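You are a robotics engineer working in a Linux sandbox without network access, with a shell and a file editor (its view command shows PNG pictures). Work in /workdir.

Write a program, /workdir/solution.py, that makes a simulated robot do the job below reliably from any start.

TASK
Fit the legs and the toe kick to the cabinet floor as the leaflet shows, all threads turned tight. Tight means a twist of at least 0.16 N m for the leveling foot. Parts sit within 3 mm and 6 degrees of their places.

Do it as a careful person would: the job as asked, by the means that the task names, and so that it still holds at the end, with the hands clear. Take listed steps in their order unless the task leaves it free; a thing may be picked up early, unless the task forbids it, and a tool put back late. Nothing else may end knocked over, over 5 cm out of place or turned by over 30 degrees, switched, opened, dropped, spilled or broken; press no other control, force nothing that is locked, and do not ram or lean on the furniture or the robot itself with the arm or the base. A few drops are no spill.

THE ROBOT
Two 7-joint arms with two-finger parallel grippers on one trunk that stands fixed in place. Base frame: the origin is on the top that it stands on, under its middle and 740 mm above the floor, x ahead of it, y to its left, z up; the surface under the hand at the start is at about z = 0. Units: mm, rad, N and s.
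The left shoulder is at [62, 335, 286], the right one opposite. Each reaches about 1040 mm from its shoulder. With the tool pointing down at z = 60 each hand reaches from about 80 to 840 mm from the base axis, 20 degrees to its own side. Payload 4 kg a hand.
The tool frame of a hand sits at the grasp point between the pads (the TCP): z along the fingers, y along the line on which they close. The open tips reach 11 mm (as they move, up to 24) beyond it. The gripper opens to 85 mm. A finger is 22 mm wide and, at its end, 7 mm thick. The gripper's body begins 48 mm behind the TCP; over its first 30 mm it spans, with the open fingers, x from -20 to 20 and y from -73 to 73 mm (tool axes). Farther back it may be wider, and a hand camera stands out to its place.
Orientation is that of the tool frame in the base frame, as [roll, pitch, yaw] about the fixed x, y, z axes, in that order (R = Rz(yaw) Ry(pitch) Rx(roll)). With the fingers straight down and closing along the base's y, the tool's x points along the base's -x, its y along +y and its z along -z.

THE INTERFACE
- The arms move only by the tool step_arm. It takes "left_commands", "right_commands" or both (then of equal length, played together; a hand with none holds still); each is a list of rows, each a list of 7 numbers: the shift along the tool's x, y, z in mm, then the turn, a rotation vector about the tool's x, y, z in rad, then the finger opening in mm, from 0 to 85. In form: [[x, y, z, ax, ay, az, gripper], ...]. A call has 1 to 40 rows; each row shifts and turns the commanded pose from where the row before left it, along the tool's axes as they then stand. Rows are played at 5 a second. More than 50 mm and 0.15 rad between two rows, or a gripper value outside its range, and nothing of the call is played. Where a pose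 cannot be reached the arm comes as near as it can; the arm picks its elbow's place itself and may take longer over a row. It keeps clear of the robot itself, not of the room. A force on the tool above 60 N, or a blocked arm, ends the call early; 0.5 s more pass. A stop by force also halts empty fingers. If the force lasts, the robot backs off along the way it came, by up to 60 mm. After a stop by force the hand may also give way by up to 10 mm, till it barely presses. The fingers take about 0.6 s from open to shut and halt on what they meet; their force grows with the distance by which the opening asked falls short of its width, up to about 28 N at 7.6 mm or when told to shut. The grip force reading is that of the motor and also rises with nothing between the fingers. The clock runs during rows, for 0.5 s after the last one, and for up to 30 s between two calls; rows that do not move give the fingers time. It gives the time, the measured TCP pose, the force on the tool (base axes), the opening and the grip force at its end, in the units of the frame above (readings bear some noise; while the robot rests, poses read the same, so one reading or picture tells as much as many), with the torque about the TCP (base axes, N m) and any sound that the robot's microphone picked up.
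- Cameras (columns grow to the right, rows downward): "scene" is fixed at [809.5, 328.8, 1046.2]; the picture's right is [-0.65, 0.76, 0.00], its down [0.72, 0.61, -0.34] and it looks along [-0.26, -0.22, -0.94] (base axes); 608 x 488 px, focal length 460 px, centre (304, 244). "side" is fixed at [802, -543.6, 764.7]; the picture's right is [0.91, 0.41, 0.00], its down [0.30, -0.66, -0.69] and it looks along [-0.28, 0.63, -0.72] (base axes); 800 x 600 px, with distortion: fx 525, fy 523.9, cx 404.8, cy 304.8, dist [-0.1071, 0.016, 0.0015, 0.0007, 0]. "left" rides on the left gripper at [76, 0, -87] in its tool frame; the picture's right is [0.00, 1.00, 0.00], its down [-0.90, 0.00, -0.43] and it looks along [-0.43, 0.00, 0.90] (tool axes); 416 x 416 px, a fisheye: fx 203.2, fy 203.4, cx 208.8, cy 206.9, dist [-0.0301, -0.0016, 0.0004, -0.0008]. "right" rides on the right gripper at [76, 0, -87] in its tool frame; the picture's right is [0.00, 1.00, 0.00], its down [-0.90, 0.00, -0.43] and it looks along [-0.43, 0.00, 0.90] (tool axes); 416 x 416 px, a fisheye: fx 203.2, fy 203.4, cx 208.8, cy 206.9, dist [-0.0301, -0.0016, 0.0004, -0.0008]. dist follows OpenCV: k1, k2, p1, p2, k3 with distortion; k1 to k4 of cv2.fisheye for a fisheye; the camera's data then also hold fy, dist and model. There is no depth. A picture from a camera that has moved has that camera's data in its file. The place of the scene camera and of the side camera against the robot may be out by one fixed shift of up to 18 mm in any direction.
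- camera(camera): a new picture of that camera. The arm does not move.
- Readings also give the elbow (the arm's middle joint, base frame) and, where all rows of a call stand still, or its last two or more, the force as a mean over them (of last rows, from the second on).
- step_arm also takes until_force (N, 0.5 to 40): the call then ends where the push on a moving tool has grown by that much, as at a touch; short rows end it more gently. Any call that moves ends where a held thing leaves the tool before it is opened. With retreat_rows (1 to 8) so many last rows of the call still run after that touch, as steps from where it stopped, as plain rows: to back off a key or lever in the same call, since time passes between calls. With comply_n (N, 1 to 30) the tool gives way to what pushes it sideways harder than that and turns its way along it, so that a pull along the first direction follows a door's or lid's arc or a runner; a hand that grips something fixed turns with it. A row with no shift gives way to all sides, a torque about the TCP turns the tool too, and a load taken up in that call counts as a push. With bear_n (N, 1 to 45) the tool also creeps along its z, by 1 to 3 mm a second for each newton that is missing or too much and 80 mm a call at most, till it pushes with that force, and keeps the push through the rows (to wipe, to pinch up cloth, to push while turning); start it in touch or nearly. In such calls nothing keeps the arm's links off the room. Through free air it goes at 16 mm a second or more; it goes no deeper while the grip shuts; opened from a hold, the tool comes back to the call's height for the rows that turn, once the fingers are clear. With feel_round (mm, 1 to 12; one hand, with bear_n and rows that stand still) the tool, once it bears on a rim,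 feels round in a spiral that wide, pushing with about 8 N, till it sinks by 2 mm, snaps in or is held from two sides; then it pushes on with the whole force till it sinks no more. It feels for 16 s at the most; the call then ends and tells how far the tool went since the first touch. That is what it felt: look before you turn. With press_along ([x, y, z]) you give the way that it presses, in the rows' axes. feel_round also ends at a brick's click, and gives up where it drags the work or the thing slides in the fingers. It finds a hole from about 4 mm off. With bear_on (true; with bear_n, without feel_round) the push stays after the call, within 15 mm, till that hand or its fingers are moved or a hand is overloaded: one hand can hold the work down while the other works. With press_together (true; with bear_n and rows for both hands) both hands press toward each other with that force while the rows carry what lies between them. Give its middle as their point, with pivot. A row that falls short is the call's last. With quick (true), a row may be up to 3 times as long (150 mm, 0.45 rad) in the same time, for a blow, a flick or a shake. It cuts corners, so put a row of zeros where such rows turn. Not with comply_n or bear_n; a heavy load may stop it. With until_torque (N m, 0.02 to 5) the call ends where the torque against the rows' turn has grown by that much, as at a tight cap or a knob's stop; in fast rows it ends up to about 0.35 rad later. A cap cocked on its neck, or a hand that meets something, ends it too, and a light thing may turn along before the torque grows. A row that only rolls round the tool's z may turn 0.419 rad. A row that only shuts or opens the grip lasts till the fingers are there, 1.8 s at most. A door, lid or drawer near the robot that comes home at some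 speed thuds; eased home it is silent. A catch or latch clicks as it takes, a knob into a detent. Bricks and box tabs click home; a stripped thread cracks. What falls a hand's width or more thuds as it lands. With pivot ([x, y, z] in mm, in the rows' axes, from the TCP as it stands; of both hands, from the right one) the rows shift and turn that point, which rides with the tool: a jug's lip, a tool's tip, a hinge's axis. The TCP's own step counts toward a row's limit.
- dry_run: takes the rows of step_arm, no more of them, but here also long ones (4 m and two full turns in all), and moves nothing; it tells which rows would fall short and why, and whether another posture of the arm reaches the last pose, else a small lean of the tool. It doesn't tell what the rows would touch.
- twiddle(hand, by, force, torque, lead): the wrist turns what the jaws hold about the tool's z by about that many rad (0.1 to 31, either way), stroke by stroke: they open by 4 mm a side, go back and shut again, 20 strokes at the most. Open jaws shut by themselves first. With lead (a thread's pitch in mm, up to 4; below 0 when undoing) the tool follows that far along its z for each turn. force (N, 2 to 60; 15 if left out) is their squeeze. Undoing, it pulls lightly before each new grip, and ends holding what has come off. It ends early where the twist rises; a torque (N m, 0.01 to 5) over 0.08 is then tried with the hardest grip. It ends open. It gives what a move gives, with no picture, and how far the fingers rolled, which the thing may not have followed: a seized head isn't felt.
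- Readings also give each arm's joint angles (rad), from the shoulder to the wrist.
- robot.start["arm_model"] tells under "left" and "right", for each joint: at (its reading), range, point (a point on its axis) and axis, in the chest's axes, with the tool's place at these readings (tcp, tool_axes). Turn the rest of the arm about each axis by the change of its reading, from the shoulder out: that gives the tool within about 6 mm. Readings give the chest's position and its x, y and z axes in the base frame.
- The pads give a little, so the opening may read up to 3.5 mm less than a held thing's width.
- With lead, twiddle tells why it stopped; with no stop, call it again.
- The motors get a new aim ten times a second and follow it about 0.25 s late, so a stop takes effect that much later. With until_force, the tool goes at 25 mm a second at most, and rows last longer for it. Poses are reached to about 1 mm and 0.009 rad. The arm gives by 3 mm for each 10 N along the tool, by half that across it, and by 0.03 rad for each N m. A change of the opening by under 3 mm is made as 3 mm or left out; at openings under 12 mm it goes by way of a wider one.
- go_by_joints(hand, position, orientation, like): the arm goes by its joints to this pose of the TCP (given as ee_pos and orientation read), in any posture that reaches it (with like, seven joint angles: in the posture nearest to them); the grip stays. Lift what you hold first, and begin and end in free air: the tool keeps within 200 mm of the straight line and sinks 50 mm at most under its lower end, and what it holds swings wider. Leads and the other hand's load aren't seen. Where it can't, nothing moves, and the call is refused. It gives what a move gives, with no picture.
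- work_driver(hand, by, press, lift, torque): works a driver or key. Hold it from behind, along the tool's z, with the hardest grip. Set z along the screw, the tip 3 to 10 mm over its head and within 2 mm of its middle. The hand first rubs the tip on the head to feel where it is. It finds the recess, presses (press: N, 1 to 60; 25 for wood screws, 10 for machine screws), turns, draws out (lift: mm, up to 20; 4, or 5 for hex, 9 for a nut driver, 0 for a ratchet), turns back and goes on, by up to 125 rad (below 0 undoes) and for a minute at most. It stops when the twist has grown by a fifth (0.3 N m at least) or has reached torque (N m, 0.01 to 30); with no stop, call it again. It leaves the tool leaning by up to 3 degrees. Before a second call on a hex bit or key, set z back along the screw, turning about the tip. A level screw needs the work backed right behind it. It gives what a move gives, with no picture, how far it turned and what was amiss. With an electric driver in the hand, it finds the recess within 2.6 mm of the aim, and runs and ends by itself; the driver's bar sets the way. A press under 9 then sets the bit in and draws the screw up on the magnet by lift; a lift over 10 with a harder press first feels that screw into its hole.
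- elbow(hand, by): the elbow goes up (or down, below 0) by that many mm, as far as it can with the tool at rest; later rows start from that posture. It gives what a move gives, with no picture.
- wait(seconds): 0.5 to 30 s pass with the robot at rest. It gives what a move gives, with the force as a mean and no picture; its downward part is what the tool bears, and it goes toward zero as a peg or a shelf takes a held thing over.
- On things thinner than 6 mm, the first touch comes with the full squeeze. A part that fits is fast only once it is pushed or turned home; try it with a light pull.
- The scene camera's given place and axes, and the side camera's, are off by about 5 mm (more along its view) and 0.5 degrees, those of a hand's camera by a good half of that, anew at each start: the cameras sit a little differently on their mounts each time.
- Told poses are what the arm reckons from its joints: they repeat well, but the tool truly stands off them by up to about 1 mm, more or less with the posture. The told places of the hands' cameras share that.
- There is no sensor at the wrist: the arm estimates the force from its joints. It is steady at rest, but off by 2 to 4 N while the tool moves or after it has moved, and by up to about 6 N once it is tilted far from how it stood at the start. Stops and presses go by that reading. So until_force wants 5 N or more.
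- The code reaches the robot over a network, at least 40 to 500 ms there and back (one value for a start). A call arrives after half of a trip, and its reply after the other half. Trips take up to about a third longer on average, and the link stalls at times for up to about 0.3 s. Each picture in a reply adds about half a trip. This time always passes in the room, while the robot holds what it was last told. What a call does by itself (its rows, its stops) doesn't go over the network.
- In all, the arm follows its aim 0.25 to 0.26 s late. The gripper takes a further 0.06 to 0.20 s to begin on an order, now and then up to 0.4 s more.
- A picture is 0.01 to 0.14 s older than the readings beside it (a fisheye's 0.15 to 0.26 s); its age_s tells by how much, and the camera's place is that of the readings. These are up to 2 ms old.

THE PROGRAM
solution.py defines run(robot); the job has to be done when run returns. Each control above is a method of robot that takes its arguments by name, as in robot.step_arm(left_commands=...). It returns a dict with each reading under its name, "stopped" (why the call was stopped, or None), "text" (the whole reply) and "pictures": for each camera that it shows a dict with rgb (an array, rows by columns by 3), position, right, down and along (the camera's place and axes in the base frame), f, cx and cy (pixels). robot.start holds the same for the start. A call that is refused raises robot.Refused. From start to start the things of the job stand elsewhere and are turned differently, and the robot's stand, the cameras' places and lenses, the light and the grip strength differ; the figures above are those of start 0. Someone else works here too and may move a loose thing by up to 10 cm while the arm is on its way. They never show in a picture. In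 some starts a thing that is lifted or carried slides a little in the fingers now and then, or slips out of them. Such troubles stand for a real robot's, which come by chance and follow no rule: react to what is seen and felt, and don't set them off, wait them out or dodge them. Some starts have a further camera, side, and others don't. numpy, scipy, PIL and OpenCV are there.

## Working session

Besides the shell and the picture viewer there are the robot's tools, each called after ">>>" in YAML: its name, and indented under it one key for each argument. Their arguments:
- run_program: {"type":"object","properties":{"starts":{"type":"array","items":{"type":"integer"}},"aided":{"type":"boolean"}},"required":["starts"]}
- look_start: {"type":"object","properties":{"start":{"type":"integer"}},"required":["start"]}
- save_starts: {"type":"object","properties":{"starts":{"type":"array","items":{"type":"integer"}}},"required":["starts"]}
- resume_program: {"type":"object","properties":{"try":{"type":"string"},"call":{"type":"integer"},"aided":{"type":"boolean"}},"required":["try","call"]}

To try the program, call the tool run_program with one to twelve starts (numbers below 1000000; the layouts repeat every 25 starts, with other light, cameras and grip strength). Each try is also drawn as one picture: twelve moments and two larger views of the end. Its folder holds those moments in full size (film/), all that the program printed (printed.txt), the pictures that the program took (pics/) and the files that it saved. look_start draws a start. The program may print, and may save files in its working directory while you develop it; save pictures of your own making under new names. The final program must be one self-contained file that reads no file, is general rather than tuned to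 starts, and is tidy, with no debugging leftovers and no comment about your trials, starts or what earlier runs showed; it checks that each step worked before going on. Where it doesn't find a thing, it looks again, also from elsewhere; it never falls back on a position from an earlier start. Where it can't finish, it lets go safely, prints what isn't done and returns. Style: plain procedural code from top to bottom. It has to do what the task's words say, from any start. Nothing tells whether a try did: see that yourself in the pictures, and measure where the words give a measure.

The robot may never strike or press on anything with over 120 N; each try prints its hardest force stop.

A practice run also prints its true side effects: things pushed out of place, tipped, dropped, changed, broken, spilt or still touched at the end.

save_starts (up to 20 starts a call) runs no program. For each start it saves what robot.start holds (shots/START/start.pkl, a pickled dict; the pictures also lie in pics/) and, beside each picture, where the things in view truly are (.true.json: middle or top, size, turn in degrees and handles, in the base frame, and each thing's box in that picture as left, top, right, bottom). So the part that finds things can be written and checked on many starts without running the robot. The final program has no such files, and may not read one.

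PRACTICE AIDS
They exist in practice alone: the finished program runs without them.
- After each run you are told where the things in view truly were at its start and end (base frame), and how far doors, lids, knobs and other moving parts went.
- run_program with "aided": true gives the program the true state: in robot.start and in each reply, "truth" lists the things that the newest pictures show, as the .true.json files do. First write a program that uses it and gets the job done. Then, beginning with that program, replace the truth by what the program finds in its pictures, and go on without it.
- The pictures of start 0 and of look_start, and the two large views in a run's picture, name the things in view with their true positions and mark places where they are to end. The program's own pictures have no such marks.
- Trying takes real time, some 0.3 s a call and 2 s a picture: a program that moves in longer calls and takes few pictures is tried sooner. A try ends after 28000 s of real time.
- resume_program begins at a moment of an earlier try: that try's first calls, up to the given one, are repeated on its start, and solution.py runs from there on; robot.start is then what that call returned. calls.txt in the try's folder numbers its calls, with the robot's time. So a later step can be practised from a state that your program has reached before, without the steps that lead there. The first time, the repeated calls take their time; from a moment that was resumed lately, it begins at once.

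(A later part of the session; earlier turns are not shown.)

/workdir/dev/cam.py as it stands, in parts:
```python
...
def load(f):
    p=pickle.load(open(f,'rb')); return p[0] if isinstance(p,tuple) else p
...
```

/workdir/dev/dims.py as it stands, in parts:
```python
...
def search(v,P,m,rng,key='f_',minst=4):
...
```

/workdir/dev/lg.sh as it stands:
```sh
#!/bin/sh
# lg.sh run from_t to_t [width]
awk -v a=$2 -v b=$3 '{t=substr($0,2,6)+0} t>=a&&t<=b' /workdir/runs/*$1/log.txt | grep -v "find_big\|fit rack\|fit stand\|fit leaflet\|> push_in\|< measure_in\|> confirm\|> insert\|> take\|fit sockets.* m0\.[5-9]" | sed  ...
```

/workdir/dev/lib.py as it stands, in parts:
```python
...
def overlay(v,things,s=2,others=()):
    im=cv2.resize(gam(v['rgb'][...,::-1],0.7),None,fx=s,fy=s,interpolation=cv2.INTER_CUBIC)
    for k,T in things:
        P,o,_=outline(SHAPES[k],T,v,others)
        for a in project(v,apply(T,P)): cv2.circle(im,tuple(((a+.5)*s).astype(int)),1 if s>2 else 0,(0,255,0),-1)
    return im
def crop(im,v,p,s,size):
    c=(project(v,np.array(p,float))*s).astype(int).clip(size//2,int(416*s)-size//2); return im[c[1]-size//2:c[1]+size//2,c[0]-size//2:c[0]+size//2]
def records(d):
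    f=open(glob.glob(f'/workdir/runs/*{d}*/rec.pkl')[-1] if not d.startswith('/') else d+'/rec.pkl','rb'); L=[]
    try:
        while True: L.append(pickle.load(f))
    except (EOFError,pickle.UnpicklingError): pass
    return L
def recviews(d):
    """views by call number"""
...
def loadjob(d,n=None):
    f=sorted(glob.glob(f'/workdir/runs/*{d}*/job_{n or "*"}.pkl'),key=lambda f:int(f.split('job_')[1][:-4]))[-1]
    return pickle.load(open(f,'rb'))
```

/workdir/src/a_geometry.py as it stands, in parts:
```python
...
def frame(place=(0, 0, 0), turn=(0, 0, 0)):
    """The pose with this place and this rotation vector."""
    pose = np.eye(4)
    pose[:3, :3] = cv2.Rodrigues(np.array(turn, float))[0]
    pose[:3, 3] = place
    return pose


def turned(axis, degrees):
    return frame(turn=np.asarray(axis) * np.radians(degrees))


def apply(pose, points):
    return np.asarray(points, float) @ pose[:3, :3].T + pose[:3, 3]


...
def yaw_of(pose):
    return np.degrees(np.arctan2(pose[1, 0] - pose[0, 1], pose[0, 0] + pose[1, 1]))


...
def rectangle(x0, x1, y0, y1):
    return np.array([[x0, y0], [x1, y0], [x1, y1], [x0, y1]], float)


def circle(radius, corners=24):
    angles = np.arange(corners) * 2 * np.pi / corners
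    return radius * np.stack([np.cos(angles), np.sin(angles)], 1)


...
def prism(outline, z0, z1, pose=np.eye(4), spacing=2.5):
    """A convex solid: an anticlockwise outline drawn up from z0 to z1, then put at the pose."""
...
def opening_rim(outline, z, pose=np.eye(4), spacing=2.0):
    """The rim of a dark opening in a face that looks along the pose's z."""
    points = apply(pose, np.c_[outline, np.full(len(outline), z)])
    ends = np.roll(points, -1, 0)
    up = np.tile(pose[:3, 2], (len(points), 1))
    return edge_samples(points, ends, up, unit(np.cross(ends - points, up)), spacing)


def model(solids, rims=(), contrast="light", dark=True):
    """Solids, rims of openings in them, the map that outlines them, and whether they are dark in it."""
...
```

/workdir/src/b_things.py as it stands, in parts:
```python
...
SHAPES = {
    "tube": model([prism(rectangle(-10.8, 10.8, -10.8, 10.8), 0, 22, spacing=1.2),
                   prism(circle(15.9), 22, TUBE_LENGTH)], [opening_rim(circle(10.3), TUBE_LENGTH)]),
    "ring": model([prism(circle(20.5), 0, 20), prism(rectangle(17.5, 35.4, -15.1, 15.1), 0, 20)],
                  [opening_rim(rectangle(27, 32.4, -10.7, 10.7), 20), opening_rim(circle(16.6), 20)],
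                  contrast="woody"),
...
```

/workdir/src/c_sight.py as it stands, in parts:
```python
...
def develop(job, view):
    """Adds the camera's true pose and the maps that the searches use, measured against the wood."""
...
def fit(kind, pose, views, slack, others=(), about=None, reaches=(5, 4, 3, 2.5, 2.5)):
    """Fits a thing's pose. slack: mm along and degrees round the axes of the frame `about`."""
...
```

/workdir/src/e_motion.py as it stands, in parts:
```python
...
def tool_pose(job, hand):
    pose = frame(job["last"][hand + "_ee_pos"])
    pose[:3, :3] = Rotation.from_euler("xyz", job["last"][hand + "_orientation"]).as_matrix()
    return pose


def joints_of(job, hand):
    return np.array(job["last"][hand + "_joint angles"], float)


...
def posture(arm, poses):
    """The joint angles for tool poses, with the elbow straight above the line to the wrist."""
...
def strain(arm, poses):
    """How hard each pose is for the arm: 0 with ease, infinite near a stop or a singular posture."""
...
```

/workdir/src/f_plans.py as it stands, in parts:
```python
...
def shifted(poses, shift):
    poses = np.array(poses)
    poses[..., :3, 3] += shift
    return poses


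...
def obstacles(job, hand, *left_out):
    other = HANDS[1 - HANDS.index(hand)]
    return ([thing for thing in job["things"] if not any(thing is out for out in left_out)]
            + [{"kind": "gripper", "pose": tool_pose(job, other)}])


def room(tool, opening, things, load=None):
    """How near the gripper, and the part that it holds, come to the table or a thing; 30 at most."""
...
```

```bash
cd /workdir; dev/lg.sh 023_start44 681 1400 | grep -v "identify.*None\|fit tube 1\|identify.*\(foot\|board\)(\|TOUCH" | cut -c1-160 | head -64; cd dev; python3 - <<'E'
from lib import *
L=records('023_start44'); last={}
for n,(name,k,r) in enumerate(L[1:],1):
    if isinstance(r,str) or n<255: continue
    for o in r.get('truth') or []:
        if o['name']=='toe kick ring' and o['centre'][1]<-40 and o['centre'][2]<125:
            s=([int(c) for c in o['centre']],o['yaw'],o.get('tilt'))
            if s!=last: print(n,name,r.get('time'),s); last=s
E
```

```text
[762.2 #309] identify [516. 440. 60.] ring(506.0 441.7 33.6|y0.5 t1.7) m0.92 p0.43 err[0.5 1.4 -0.4] dyaw 0.5 tt 0
[762.2 #309] > fit_part ring 1
[762.2 #309] < choose ring 1 => [ring(506.0 441.7 33.6|y0.5 t1.7) m0.92 p0.43 plan<left w41 o65 cost0.1 lean0> True]
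[762.2 #309] > inspect left ring(506.0 441.7 33.6|y0.5 t1.7)
[805.1 #314] refine ring 2 (506.3 440.9 34.0|y-0.2 t0.6) m0.89 d [0.3 -0.8 0.4] err[0.7 0.9 0.1] dyaw -0.2 tt 0
[805.1 #314] < choose ring 1 => [ring(506.3 440.9 34.0|y-0.2 t0.6) plan<left w41 o65 cost0.1 lean0> True]
[810.9 #317] fit ring 1 (506.2 440.8 33.8|y0.2 t0.8) m0.90 d [-0.1 -0.1 -0.2] err[0.5 0.9 -0.1] dyaw 0.2 tt 0
[819.9 #321] < take => True
[826.9 #325] refine ring 1 (542.9 -84.6 143.6|y-1.0 t1.4) m0.63 d [-0.4 1.1 0.1] err[0.6 1.3 -0.5] dyaw -0.0 tt 1
[826.9 #325] refine ring 1 (547.0 -84.9 147.5|y-1.8 t2.2) m0.53 d [3.7 0.9 3.9] err[4. 0.8 3.7] dyaw -0.8 tt 1
[826.9 #325] refine ring 1 (542.1 -84.9 142.6|y-0.2 t1.8) m0.58 d [-1.2 0.9 4. ] err[-0.2 1.1 -1.7] dyaw 0.8 tt 1
[826.9 #325] refine ring 1 (543.3 -85.4 136.0|y-0.1 t1.8) m0.16 d [0.1 0.4 2.4] err[0.5 0.6 -7.8] dyaw 0.9 tt 1
[826.9 #325] refine ring 1 (549.1 -85.1 149.4|y-1.8 t4.0) m0.45 d [5.8 0.7 17.8] err[5.8 0.6 5.9] dyaw -0.8 tt 1
[831.5 #327] lower 2 6 => -0.35
[834.5 #328] lower 4 9 => 23.35
[836.3 #329] lower 2 8 => 34.05
[838.5 #330] lower 4 9 => 10.65
[840.3 #331] lower 2 8 => 21.55
[841.9 #332] lower 4 9 => 10.55
[843.7 #333] lower 2 8 => 21.55
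[843.7 #333] < push_in => 19.55
[847.2 #335] < insert => True
[847.2 #336] fit ring 1 (570.6 -84.8 49.3|y0.9 t0.4) m0.60 d [-3.3 0.4 9.3] err[-3. 1.3 9.3] dyaw -178.1 tt 180
[852.1 #338] fit ring 2 (573.5 -84.3 59.4|y0.8 t0.2) m0.76 d [2.8 0.6 10.1] err[0.9 0.7 -0.6] dyaw -0.2 tt 0
[863.4 #340] fit ring 3 (573.6 -84.4 60.0|y0.7 t0.3) m0.72 d [0.1 -0.1 0.6] err[1. 0.8 0. ] dyaw -0.3 tt 0
[863.4 #340] < confirm => False
[863.4 #340] > inspect left ring(573.6 -84.4 60.0|y0.7 t0.3)
[876.8 #344] refine ring 2 (573.8 -82.9 59.9|y0.5 t2.9) m0.72 d [0.3 1.4 -0.1] err[1.2 1.6 -0. ] dyaw -0.5 tt 0
[876.8 #344] > fit_part ring 0
[876.8 #344] < choose ring 0 => [ring(573.8 -82.9 59.9|y0.5 t2.9) plan<right w41 o65 cost0.5 lean0> True]
[876.8 #344] > inspect right ring(573.8 -82.9 59.9|y0.5 t2.9)
[894.6 #350] refine ring 2 (572.8 -85.2 60.1|y2.8 t2.3) m0.65 d [-1.1 -2.2 0.2] err[0. -0.2 0.3] dyaw 1.8 tt 0
[894.6 #350] < choose ring 0 => [ring(572.8 -85.2 60.1|y2.8 t2.3) plan<right w41 o65 cost0.5 lean0> True]
[902.0 #353] fit ring 1 (572.3 -85.3 60.1|y1.3 t2.2) m0.81 d [-0.5 -0.1 -0. ] err[-0.5 -0.5 0.3] dyaw 0.3 tt 0
[911.0 #357] < take => True
[916.7 #361] refine ring 1 (541.9 123.5 143.3|y0.9 t2.0) m0.72 d [-0.8 -0.9 -0.2] err[-1.4 -0.2 -0.9] dyaw -0.1 tt 2
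[916.7 #361] refine ring 1 (541.8 123.5 143.3|y0.8 t2.0) m0.68 d [-0.9 -0.9 -0.2] err[-1.5 -0.2 -1. ] dyaw -0.2 tt 2
[916.7 #361] refine ring 1 (541.7 123.6 143.0|y0.7 t1.9) m0.67 d [-1. -0.8 4.5] err[-1.6 -0.1 -1.2] dyaw -0.3 tt 2
[916.7 #361] refine ring 1 (542.3 124.2 134.5|y-0.7 t0.7) m0.16 d [-0.4 -0.2 1.1] err[-1.4 0.1 -9.4] dyaw -1.7 tt 2
[916.7 #361] refine ring 1 (541.7 123.5 143.2|y0.9 t1.9) m0.72 d [-1. -0.9 11.7] err[-1.5 -0.2 -1.1] dyaw -0.1 tt 2
[923.9 #365] lower 2 6 => -0.42
[927.4 #366] lower 4 9 => -0.52
[929.4 #367] lower 2 8 => 2.07
[929.4 #367] < push_in => 0.07
[932.9 #369] < insert => True
[932.9 #370] fit ring 1 (571.8 123.4 40.2|y0.2 t0.2) m0.76 d [0.5 -0.1 0.2] err[-0.7 -0.6 0.1] dyaw 0.2 tt 0
[932.9 #370] < confirm => True
[932.9 #370] > survey 
[1027.7 #413] > survey 
[1153.3 #455] > survey 
255 step_arm 642.1 ([581, -85, 124], -90.0, 179)
256 step_arm 644.4 ([582, -86, 118], -90.0, 179)
257 step_arm 647.7 ([583, -86, 109], -90.0, 158)
258 step_arm 649.2 ([584, -87, 109], -90.0, 158)
259 step_arm 651.2 ([584, -86, 109], -90.0, 159)
260 step_arm 652.8 ([584, -86, 108], -90.0, 159)
261 step_arm 654.7 ([584, -86, 109], -90.0, 159)
262 step_arm 656.2 ([584, -86, 108], -90.0, 160)
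263 step_arm 658.1 ([584, -86, 108], -91.0, 160)
264 step_arm 659.5 ([582, -86, 108], -90.0, 161)
326 step_arm 829.3 ([580, -86, 50], -91.0, 180)
326 step_arm 829.3 ([581, -86, 123], 90.0, 1)
327 step_arm 831.5 ([580, -86, 50], -91.0, 180)
327 step_arm 831.5 ([580, -86, 109], 90.0, 1)
328 step_arm 834.5 ([580, -86, 50], -91.0, 180)
328 step_arm 834.5 ([581, -86, 83], 90.0, 1)
329 step_arm 836.3 ([580, -86, 50], -91.0, 180)
329 step_arm 836.3 ([581, -86, 82], 90.0, 1)
330 step_arm 838.5 ([581, -86, 50], -91.0, 180)
330 step_arm 838.5 ([581, -86, 70], 90.0, 0)
331 step_arm 840.3 ([581, -86, 50], -91.0, 180)
331 step_arm 840.3 ([581, -86, 70], 90.0, 0)
332 step_arm 841.9 ([581, -86, 50], -91.0, 180)
332 step_arm 841.9 ([581, -86, 70], 90.0, 0)
333 step_arm 843.7 ([581, -86, 50], -91.0, 180)
333 step_arm 843.7 ([581, -86, 70], 90.0, 0)
334 step_arm 845.1 ([581, -86, 50], -91.0, 180)
334 step_arm 845.1 ([580, -85, 70], 91.0, 0)
335 step_arm 847.2 ([581, -86, 50], -91.0, 180)
335 step_arm 847.2 ([580, -85, 70], 91.0, 0)
336 camera None ([581, -86, 50], -91.0, 180)
336 camera None ([580, -85, 70], 91.0, 0)
337 go_by_joints 852.1 ([581, -86, 50], -91.0, 180)
337 go_by_joints 852.1 ([580, -85, 70], 91.0, 0)
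338 camera None ([581, -86, 50], -91.0, 180)
338 camera None ([580, -85, 70], 91.0, 0)
339 go_by_joints 863.4 ([581, -86, 50], -91.0, 180)
339 go_by_joints 863.4 ([580, -85, 70], 91.0, 0)
340 camera None ([581, -86, 50], -91.0, 180)
340 camera None ([580, -85, 70], 91.0, 0)
341 go_by_joints 866.1 ([581, -86, 50], -91.0, 180)
341 go_by_joints 866.1 ([580, -85, 70], 91.0, 0)
342 camera None ([581, -86, 50], -91.0, 180)
342 camera None ([580, -85, 70], 91.0, 0)
343 go_by_joints 876.8 ([581, -86, 50], -91.0, 180)
343 go_by_joints 876.8 ([580, -85, 70], 91.0, 0)
344 camera None ([581, -86, 50], -91.0, 180)
344 camera None ([580, -85, 70], 91.0, 0)
345 step_arm 878.7 ([581, -86, 50], -91.0, 180)
345 step_arm 878.7 ([580, -85, 70], 91.0, 0)
346 go_by_joints 885.6 ([581, -86, 50], -91.0, 180)
346 go_by_joints 885.6 ([580, -85, 70], 91.0, 0)
347 go_by_joints 888.6 ([581, -86, 50], -91.0, 180)
347 go_by_joints 888.6 ([580, -85, 70], 91.0, 0)
348 camera None ([581, -86, 50], -91.0, 180)
348 camera None ([580, -85, 70], 91.0, 0)
349 go_by_joints 894.6 ([581, -86, 50], -91.0, 180)
349 go_by_joints 894.6 ([580, -85, 70], 91.0, 0)
350 camera None ([581, -86, 50], -91.0, 180)
350 camera None ([580, -85, 70], 91.0, 0)
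351 step_arm 896.7 ([581, -86, 50], -91.0, 180)
351 step_arm 896.7 ([580, -85, 70], 91.0, 0)
352 go_by_joints 902.0 ([581, -86, 50], -91.0, 180)
352 go_by_joints 902.0 ([580, -85, 70], 91.0, 0)
353 camera None ([581, -86, 50], -91.0, 180)
353 camera None ([580, -85, 70], 91.0, 0)
354 step_arm 904.0 ([581, -86, 50], -91.0, 180)
354 step_arm 904.0 ([580, -85, 70], 91.0, 0)
355 step_arm 906.6 ([581, -86, 50], -91.0, 180)
355 step_arm 906.6 ([580, -85, 70], 91.0, 0)
356 step_arm 908.5 ([581, -86, 50], -91.0, 180)
356 step_arm 908.5 ([580, -86, 70], 92.0, 0)
357 step_arm 911.0 ([581, -86, 50], -91.0, 180)
```

```bash
cd /workdir/dev; python3 t27.py 023 | grep -v "^  "; cat > t28.py <<'E'
from lib import *
import re
ims=[]
for d,n in (('023_start26',252),('022_start28',181),('023_start49',222),('023_start34',221)):
    V=recviews(d); J=sorted(int(f.split('job_')[1][:-4]) for f in glob.glob(f'/workdir/runs/{d}/job_*.pkl')); job=loadjob(d,max(j for j in J if j<n))
    v=develop(job,V[n]); l=[l for l in open(f'/workdir/runs/{d}/log.txt') if f'#{n}]' in l and 'refine ring' in l][0]
    x,y,z,yaw=map(float,re.search(r'\((\S+) (\S+) (\S+)\|y(\S+) ',l).groups()); P=frame((x,y,z))@turned(Z,yaw)
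    th=[t for t in job['things'] if t['kind']!='ring']
    a=crop(overlay(v,[('ring',P)],4,th),v,apply(P,(8,0,10)),4,400); b=crop(overlay(v,[],4),v,apply(P,(8,0,10)),4,400)
    ims.append(np.vstack([a,b]))
cv2.imwrite('/workdir/v.png',np.hstack(ims))
E
python3 t28.py
```

```text
tube 35 felt 17 failed 5
ring 15 felt 6 failed 5
foot 15 felt 3 failed 0
board 3 felt 0 failed 0
```

View /workdir/v.png

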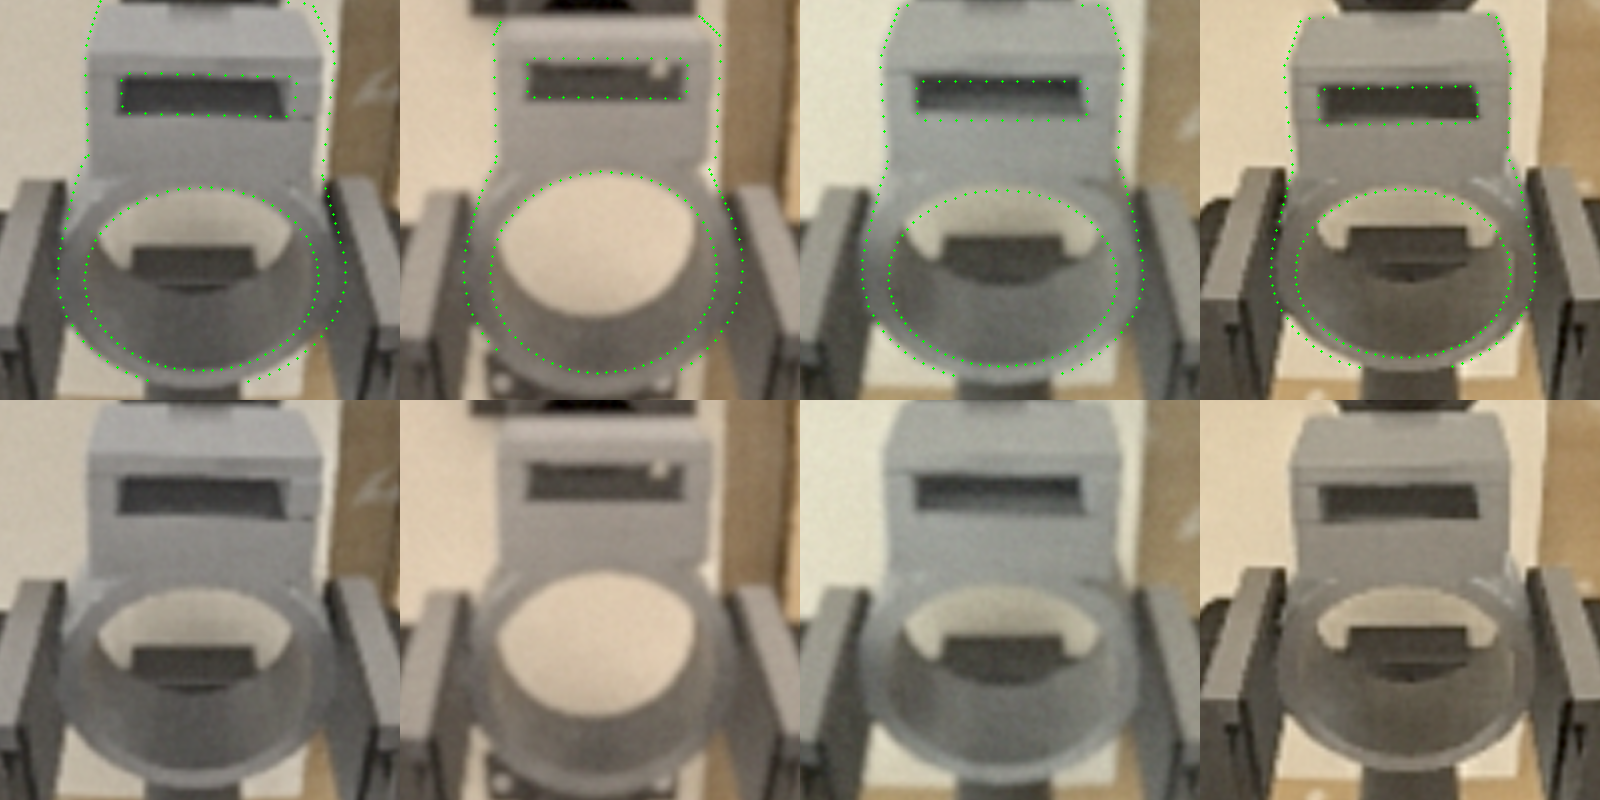

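```bash
cd /workdir/dev; cat > t29.py <<'E'
from lib import *
import re,os
if not os.path.exists('/tmp/rings.pkl'):
  cases=[]
  for d in sorted(glob.glob('/workdir/runs/02[23]_*')):
    log=open(d+'/log.txt').read().split('\n'); V=recviews(d); J={int(f.split('job_')[1][:-4]):f for f in glob.glob(d+'/job_*.pkl')}; seen=set()
    for i,l in enumerate(log):
        m=re.search(r'#(\d+)\]\s+(refine|fit) ring (\d) \((\S+) (\S+) (\S+)\|y(\S+) t(\S+)\) m(\S+) d \[(.*?)\]\s+err\[(.*?)\] dyaw (\S+) truetilt (\S+)',l)
        if not m or int(m[1]) in seen: continue
        n,k=int(m[1]),int(m[3]); seen.add(n); x,y,z,yaw,tl,mm=map(float,m.groups()[3:9]); dd=np.array(m[10].split(),float); e=np.array(m[11].split(),float)
        if np.abs(e).max()>6 or not (float(m[13])<6 or float(m[13])>174) or n not in V: continue
        typ='hand' if z>120 else 'seat' if abs(z-40)<3 else 'loose%d'%k
        job=pickle.load(open(J[max(j for j in J if j<n)],'rb')); vs=[develop(job,V[i]) for i in sorted(V) if i<=n][-k:]
        ty=yaw-((float(m[12])+90)%180-90); fit0=frame((x,y,z))@turned(Z,yaw); truth=frame(apply(fit0,SHAPES['ring']['middle'])-e)@turned(Z,ty)@frame(-SHAPES['ring']['middle'])
        things=[t for t in job['things'] if not(t['kind']=='ring' and ('socket' not in t or np.linalg.norm(t['pose'][:3,3]-(x,y,z))<10))]
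        base=[np.array(re.search(r'err\[(.*?)\]',q)[1].split(),float) for q in log[max(0,i-3):i+9] if f'#{n}]' in q and 'fit tube' in q]
        cases.append((d[-11:],n,typ,frame(np.array((x,y,z))-dd)@turned(Z,ty),truth,[{a:b for a,b in v.items() if a in('camera','dist','focal','centre','woody','bright','free','tool')} for v in vs],things,base[0]*(1,1,0) if base else np.zeros(3)))
  pickle.dump(cases,open('/tmp/rings.pkl','wb'))
cases=pickle.load(open('/tmp/rings.pkl','rb'))
def hollow(n=12,rim=False,contrast='woody',inner=16.6):
    a=np.linspace(0,2*np.pi/n,3); arc=np.c_[np.cos(a),np.sin(a)]
    seg=np.vstack([20.5*arc,inner*1.01*arc[[2,0]]])
    return model([prism(seg,0,20,turned(Z,k*360/n)) for k in range(n)]+[prism(rectangle(17.5,35.4,-15.1,15.1),0,20)],[opening_rim(rectangle(27,32.4,-10.7,10.7),20)]+[opening_rim(circle(16.6),20)]*rim,contrast=contrast)
old=SHAPES['ring']
for c in cases:
    for v in c[5]:
        v['light']=(v['woody']+v['bright'])/2
        v['w2']=v['woody']+np.clip(v['bright']-1.1,0,1)*1.5
for name,S in (('old',old),('old w2',dict(old,contrast='w2')),('old light',dict(old,contrast='light')),('hol',hollow()),('hol w2',hollow(contrast='w2')),('hol light',hollow(contrast='light'))):
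    SHAPES['ring']=S; R={}; t=time.time()
    for d,n,typ,init,truth,vs,things,base in cases:
        if typ=='hand': P,m=fit('ring',init,vs,(1.5,.7,1.5,.7,1.5,3),things,vs[0]['tool']@frame((0,0,10)),(4,4,3,2.5,2.5))
        elif typ=='seat': P,m=fit('ring',init,vs,(1.5,1.5,3,1.5,1.5,4),things,reaches=(7,5,3,2.5,2.5))
        else: P,m=fit('ring',init,vs,(1.5,1.5,.3,.5,.5,2) if typ=='loose1' else (3,3,3,6,6,12),things)
        R.setdefault(typ,[]).append([m,*((P-truth)[:3,3]-base),yaw_of(inverse(truth)@P)])
    print(name,'%.0fs'%(time.time()-t))
    for typ,r in sorted(R.items()): r=np.array(r); print('   %-7s n%d m %.2f min %.2f'%(typ,len(r),r[:,0].mean(),r[:,0].min()),'mean',r[:,1:].mean(0),'sd',r[:,1:].std(0))
E
python3 t29.py
```

```text
old 7s
   hand    n37 m 0.54 min 0.28 mean [-0.17 -0.18  0.26  0.02] sd [0.63 0.6  0.69 0.51]
   loose1  n46 m 0.84 min 0.45 mean [-0.39  0.82 -0.05  0.05] sd [1.18 0.82 0.78 0.25]
   loose2  n48 m 0.83 min 0.56 mean [0.15 0.87 0.13 0.04] sd [1.04 0.73 0.41 0.41]
   loose3  n2 m 0.64 min 0.58 mean [0.91 0.69 0.07 0.39] sd [0.07 0.03 0.05 0.62]
   seat    n83 m 0.63 min 0.00 mean [ 0.01  0.75  0.02 -0.02] sd [1.17 0.83 0.81 0.46]
old w2 8s
   hand    n37 m 0.70 min 0.47 mean [-0.45 -0.09  0.01  0.05] sd [0.54 0.56 0.41 0.32]
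   loose1  n46 m 0.82 min 0.48 mean [-0.4   0.8  -0.02  0.07] sd [1.19 0.81 0.78 0.25]
   loose2  n48 m 0.79 min 0.54 mean [0.2  0.86 0.06 0.06] sd [1.05 0.69 0.44 0.43]
   loose3  n2 m 0.70 min 0.61 mean [ 1.3   0.06 -0.27  0.99] sd [0.19 0.61 0.43 1.08]
   seat    n83 m 0.64 min 0.00 mean [0.16 0.58 0.83 0.07] sd [1.3  0.91 0.95 0.75]
old light 8s
   hand    n37 m 0.67 min 0.41 mean [-0.64 -0.11 -0.31  0.12] sd [0.48 0.56 0.37 0.33]
   loose1  n46 m 0.73 min 0.44 mean [-0.42  0.71 -0.05  0.09] sd [1.19 0.8  0.78 0.26]
   loose2  n48 m 0.72 min 0.52 mean [ 0.19  0.76 -0.06  0.09] sd [1.04 0.72 0.52 0.62]
   loose3  n2 m 0.64 min 0.54 mean [ 1.17  0.43 -0.25  0.74] sd [0.23 0.34 0.23 0.8 ]
   seat    n83 m 0.66 min 0.00 mean [ 0.01  0.57 -0.38  0.06] sd [1.26 0.88 0.79 0.61]
hol 10s
   hand    n37 m 0.59 min 0.37 mean [-0.12 -0.28 -0.06  0.19] sd [0.6  0.78 0.83 0.77]
   loose1  n46 m 0.77 min 0.42 mean [-0.38  0.84  0.02 -0.  ] sd [1.19 0.83 0.8  0.33]
   loose2  n48 m 0.80 min 0.53 mean [ 0.12  0.91  0.13 -0.03] sd [1.05 0.76 0.53 0.4 ]
   loose3  n2 m 0.68 min 0.65 mean [ 0.91  0.7  -0.05  0.52] sd [0.13 0.12 0.18 0.65]
   seat    n83 m 0.62 min 0.00 mean [ 0.03  0.76  0.02 -0.1 ] sd [1.17 0.89 0.74 0.59]
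hol w2 9s
   hand    n37 m 0.83 min 0.65 mean [-0.37 -0.1  -0.13  0.07] sd [0.48 0.54 0.46 0.34]
   loose1  n46 m 0.76 min 0.43 mean [-0.41  0.81  0.05  0.04] sd [1.19 0.83 0.8  0.36]
   loose2  n48 m 0.75 min 0.53 mean [ 0.23  0.95 -0.22  0.12] sd [1.05 0.7  0.7  0.58]
   loose3  n2 m 0.71 min 0.62 mean [ 1.31  0.29 -0.24  1.27] sd [0.1  0.33 0.22 1.37]
   seat    n83 m 0.66 min 0.00 mean [0.19 0.55 1.19 0.1 ] sd [1.28 0.98 0.98 0.83]
hol light 11s
   hand    n37 m 0.82 min 0.62 mean [-0.6  -0.13 -0.58  0.17] sd [0.49 0.55 0.39 0.41]
   loose1  n46 m 0.56 min 0.32 mean [-0.41  0.6   0.02  0.27] sd [1.18 0.8  0.8  0.38]
   loose2  n48 m 0.57 min 0.28 mean [ 0.52  0.74 -1.67  0.33] sd [1.21 0.76 1.2  0.92]
   loose3  n2 m 0.62 min 0.55 mean [ 1.28  0.13 -0.84  0.66] sd [0.08 0.6  0.31 0.67]
   seat    n83 m 0.67 min 0.00 mean [ 0.02  0.44 -0.4   0.13] sd [1.25 0.96 0.8  0.68]
```

```bash
cd /workdir/dev; python3 - <<'E'
from lib import *
job=loadjob('023_start26',276); h='left'; arm=job['arms'][h]; s=tool_pose(job,h); th=obstacles(job,h)
print(s[:3,3],yaw_of(s),job['opening'],joints_of(job,h),posture(arm,s),strain(arm,s))
print([(up,round(float(strain(arm,shifted(s,Z*up))),1),round(room(shifted(s,Z*up),65,th),1),round(room(shifted(s,Z*up),85,th),1)) for up in range(0,100,10)])
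E
grep -n "lower\|felt\|since the first" ../runs/023_start*/log.txt | grep -c .; python3 - <<'E'
import re,glob
for f in sorted(glob.glob('/workdir/runs/023_*/log.txt')):
    s=open(f).read()
    for m in re.finditer(r'> push_in\s+(\w+) tube\((.*?)< push_in\s+=> (\S+)',s,re.S):
        if float(m[3])>3:
            pre=s[:m.start()].split('\n')[-9:]; mine=[l for l in pre if 'refine tube' in l]
            print(f[-10:-8],m[1],m[3],re.findall(r'since the first touch: (\[.*?\])',m[2]),re.sub(' +',' ',mine[0])[:130])
E
```

```text
[ 564.3 -149.1  111.4] 137.31263040955594 {'left': 65.0, 'right': 85.0} [ 0.76  1.19  0.04  0.45 -0.04  1.53 -0.78] [ 0.75  1.19  0.    0.45 -0.01  1.53 -0.79] 0.9963246396942146
[(0, 1.0, np.float64(13.4), np.float64(23.3)), (10, inf, np.float64(13.4), np.float64(23.2)), (20, inf, np.float64(13.4), np.float64(23.2)), (30, inf, np.float64(16.9), 30), (40, inf, 30, 30), (50, inf, 30, 30), (60, inf, 30, 30), (70, inf, 30, 30), (80, inf, 30, 30), (90, inf, 30, 30)]
219
26 right 20.14 ['[-0.3, -0.8, -1.9]'] [ 207.1 #82] refine tube 1 (422.2 30.3 74.0|y85.5 t0.7) m0.88 d [-0.1 -0.2 0.1] err[ 0.6 -0.3 0. ] dyaw 1.5 truetilt 1
26 right 21.20 ['[-0.4, 0.7, -1.2]'] [ 232.5 #90] refine tube 1 (422.2 25.7 76.6|y83.6 t3.1) m0.71 d [-0.3 -3.8 1.7] err[ 0.3 -0.9 0.5] dyaw 6.6 truetilt 3
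26 right 22.35 ['[-7.6, -0.2, 0.0]'] [ 257.4 #97] refine tube 1 (423.3 21.8 76.1|y84.5 t3.1) m0.68 d [-0.1 -2.8 0.8] err[ 1.3 -0.8 0. ] dyaw 7.5 truetilt 3
26 right 21.61 ['[-0.2, 2.5, -0.7]'] [ 275.6 #103] refine tube 1 (423.2 18.8 75.8|y157.9 t3.1) m0.70 d [ 0.3 -3.5 0.6] err[ 1. -0.8 -0.2] dyaw -10.1 truetilt 3
27 left 15.57 ['[0.3, -0.5, -2.9]'] [ 318.8 #137] refine tube 1 (390.8 148.1 71.7|y-178.9 t1.2) m0.60 d [ 2.6 -0.5 0.6] err[ 0.9 3.3 -4.3] dyaw -1.9 truetilt 1
```

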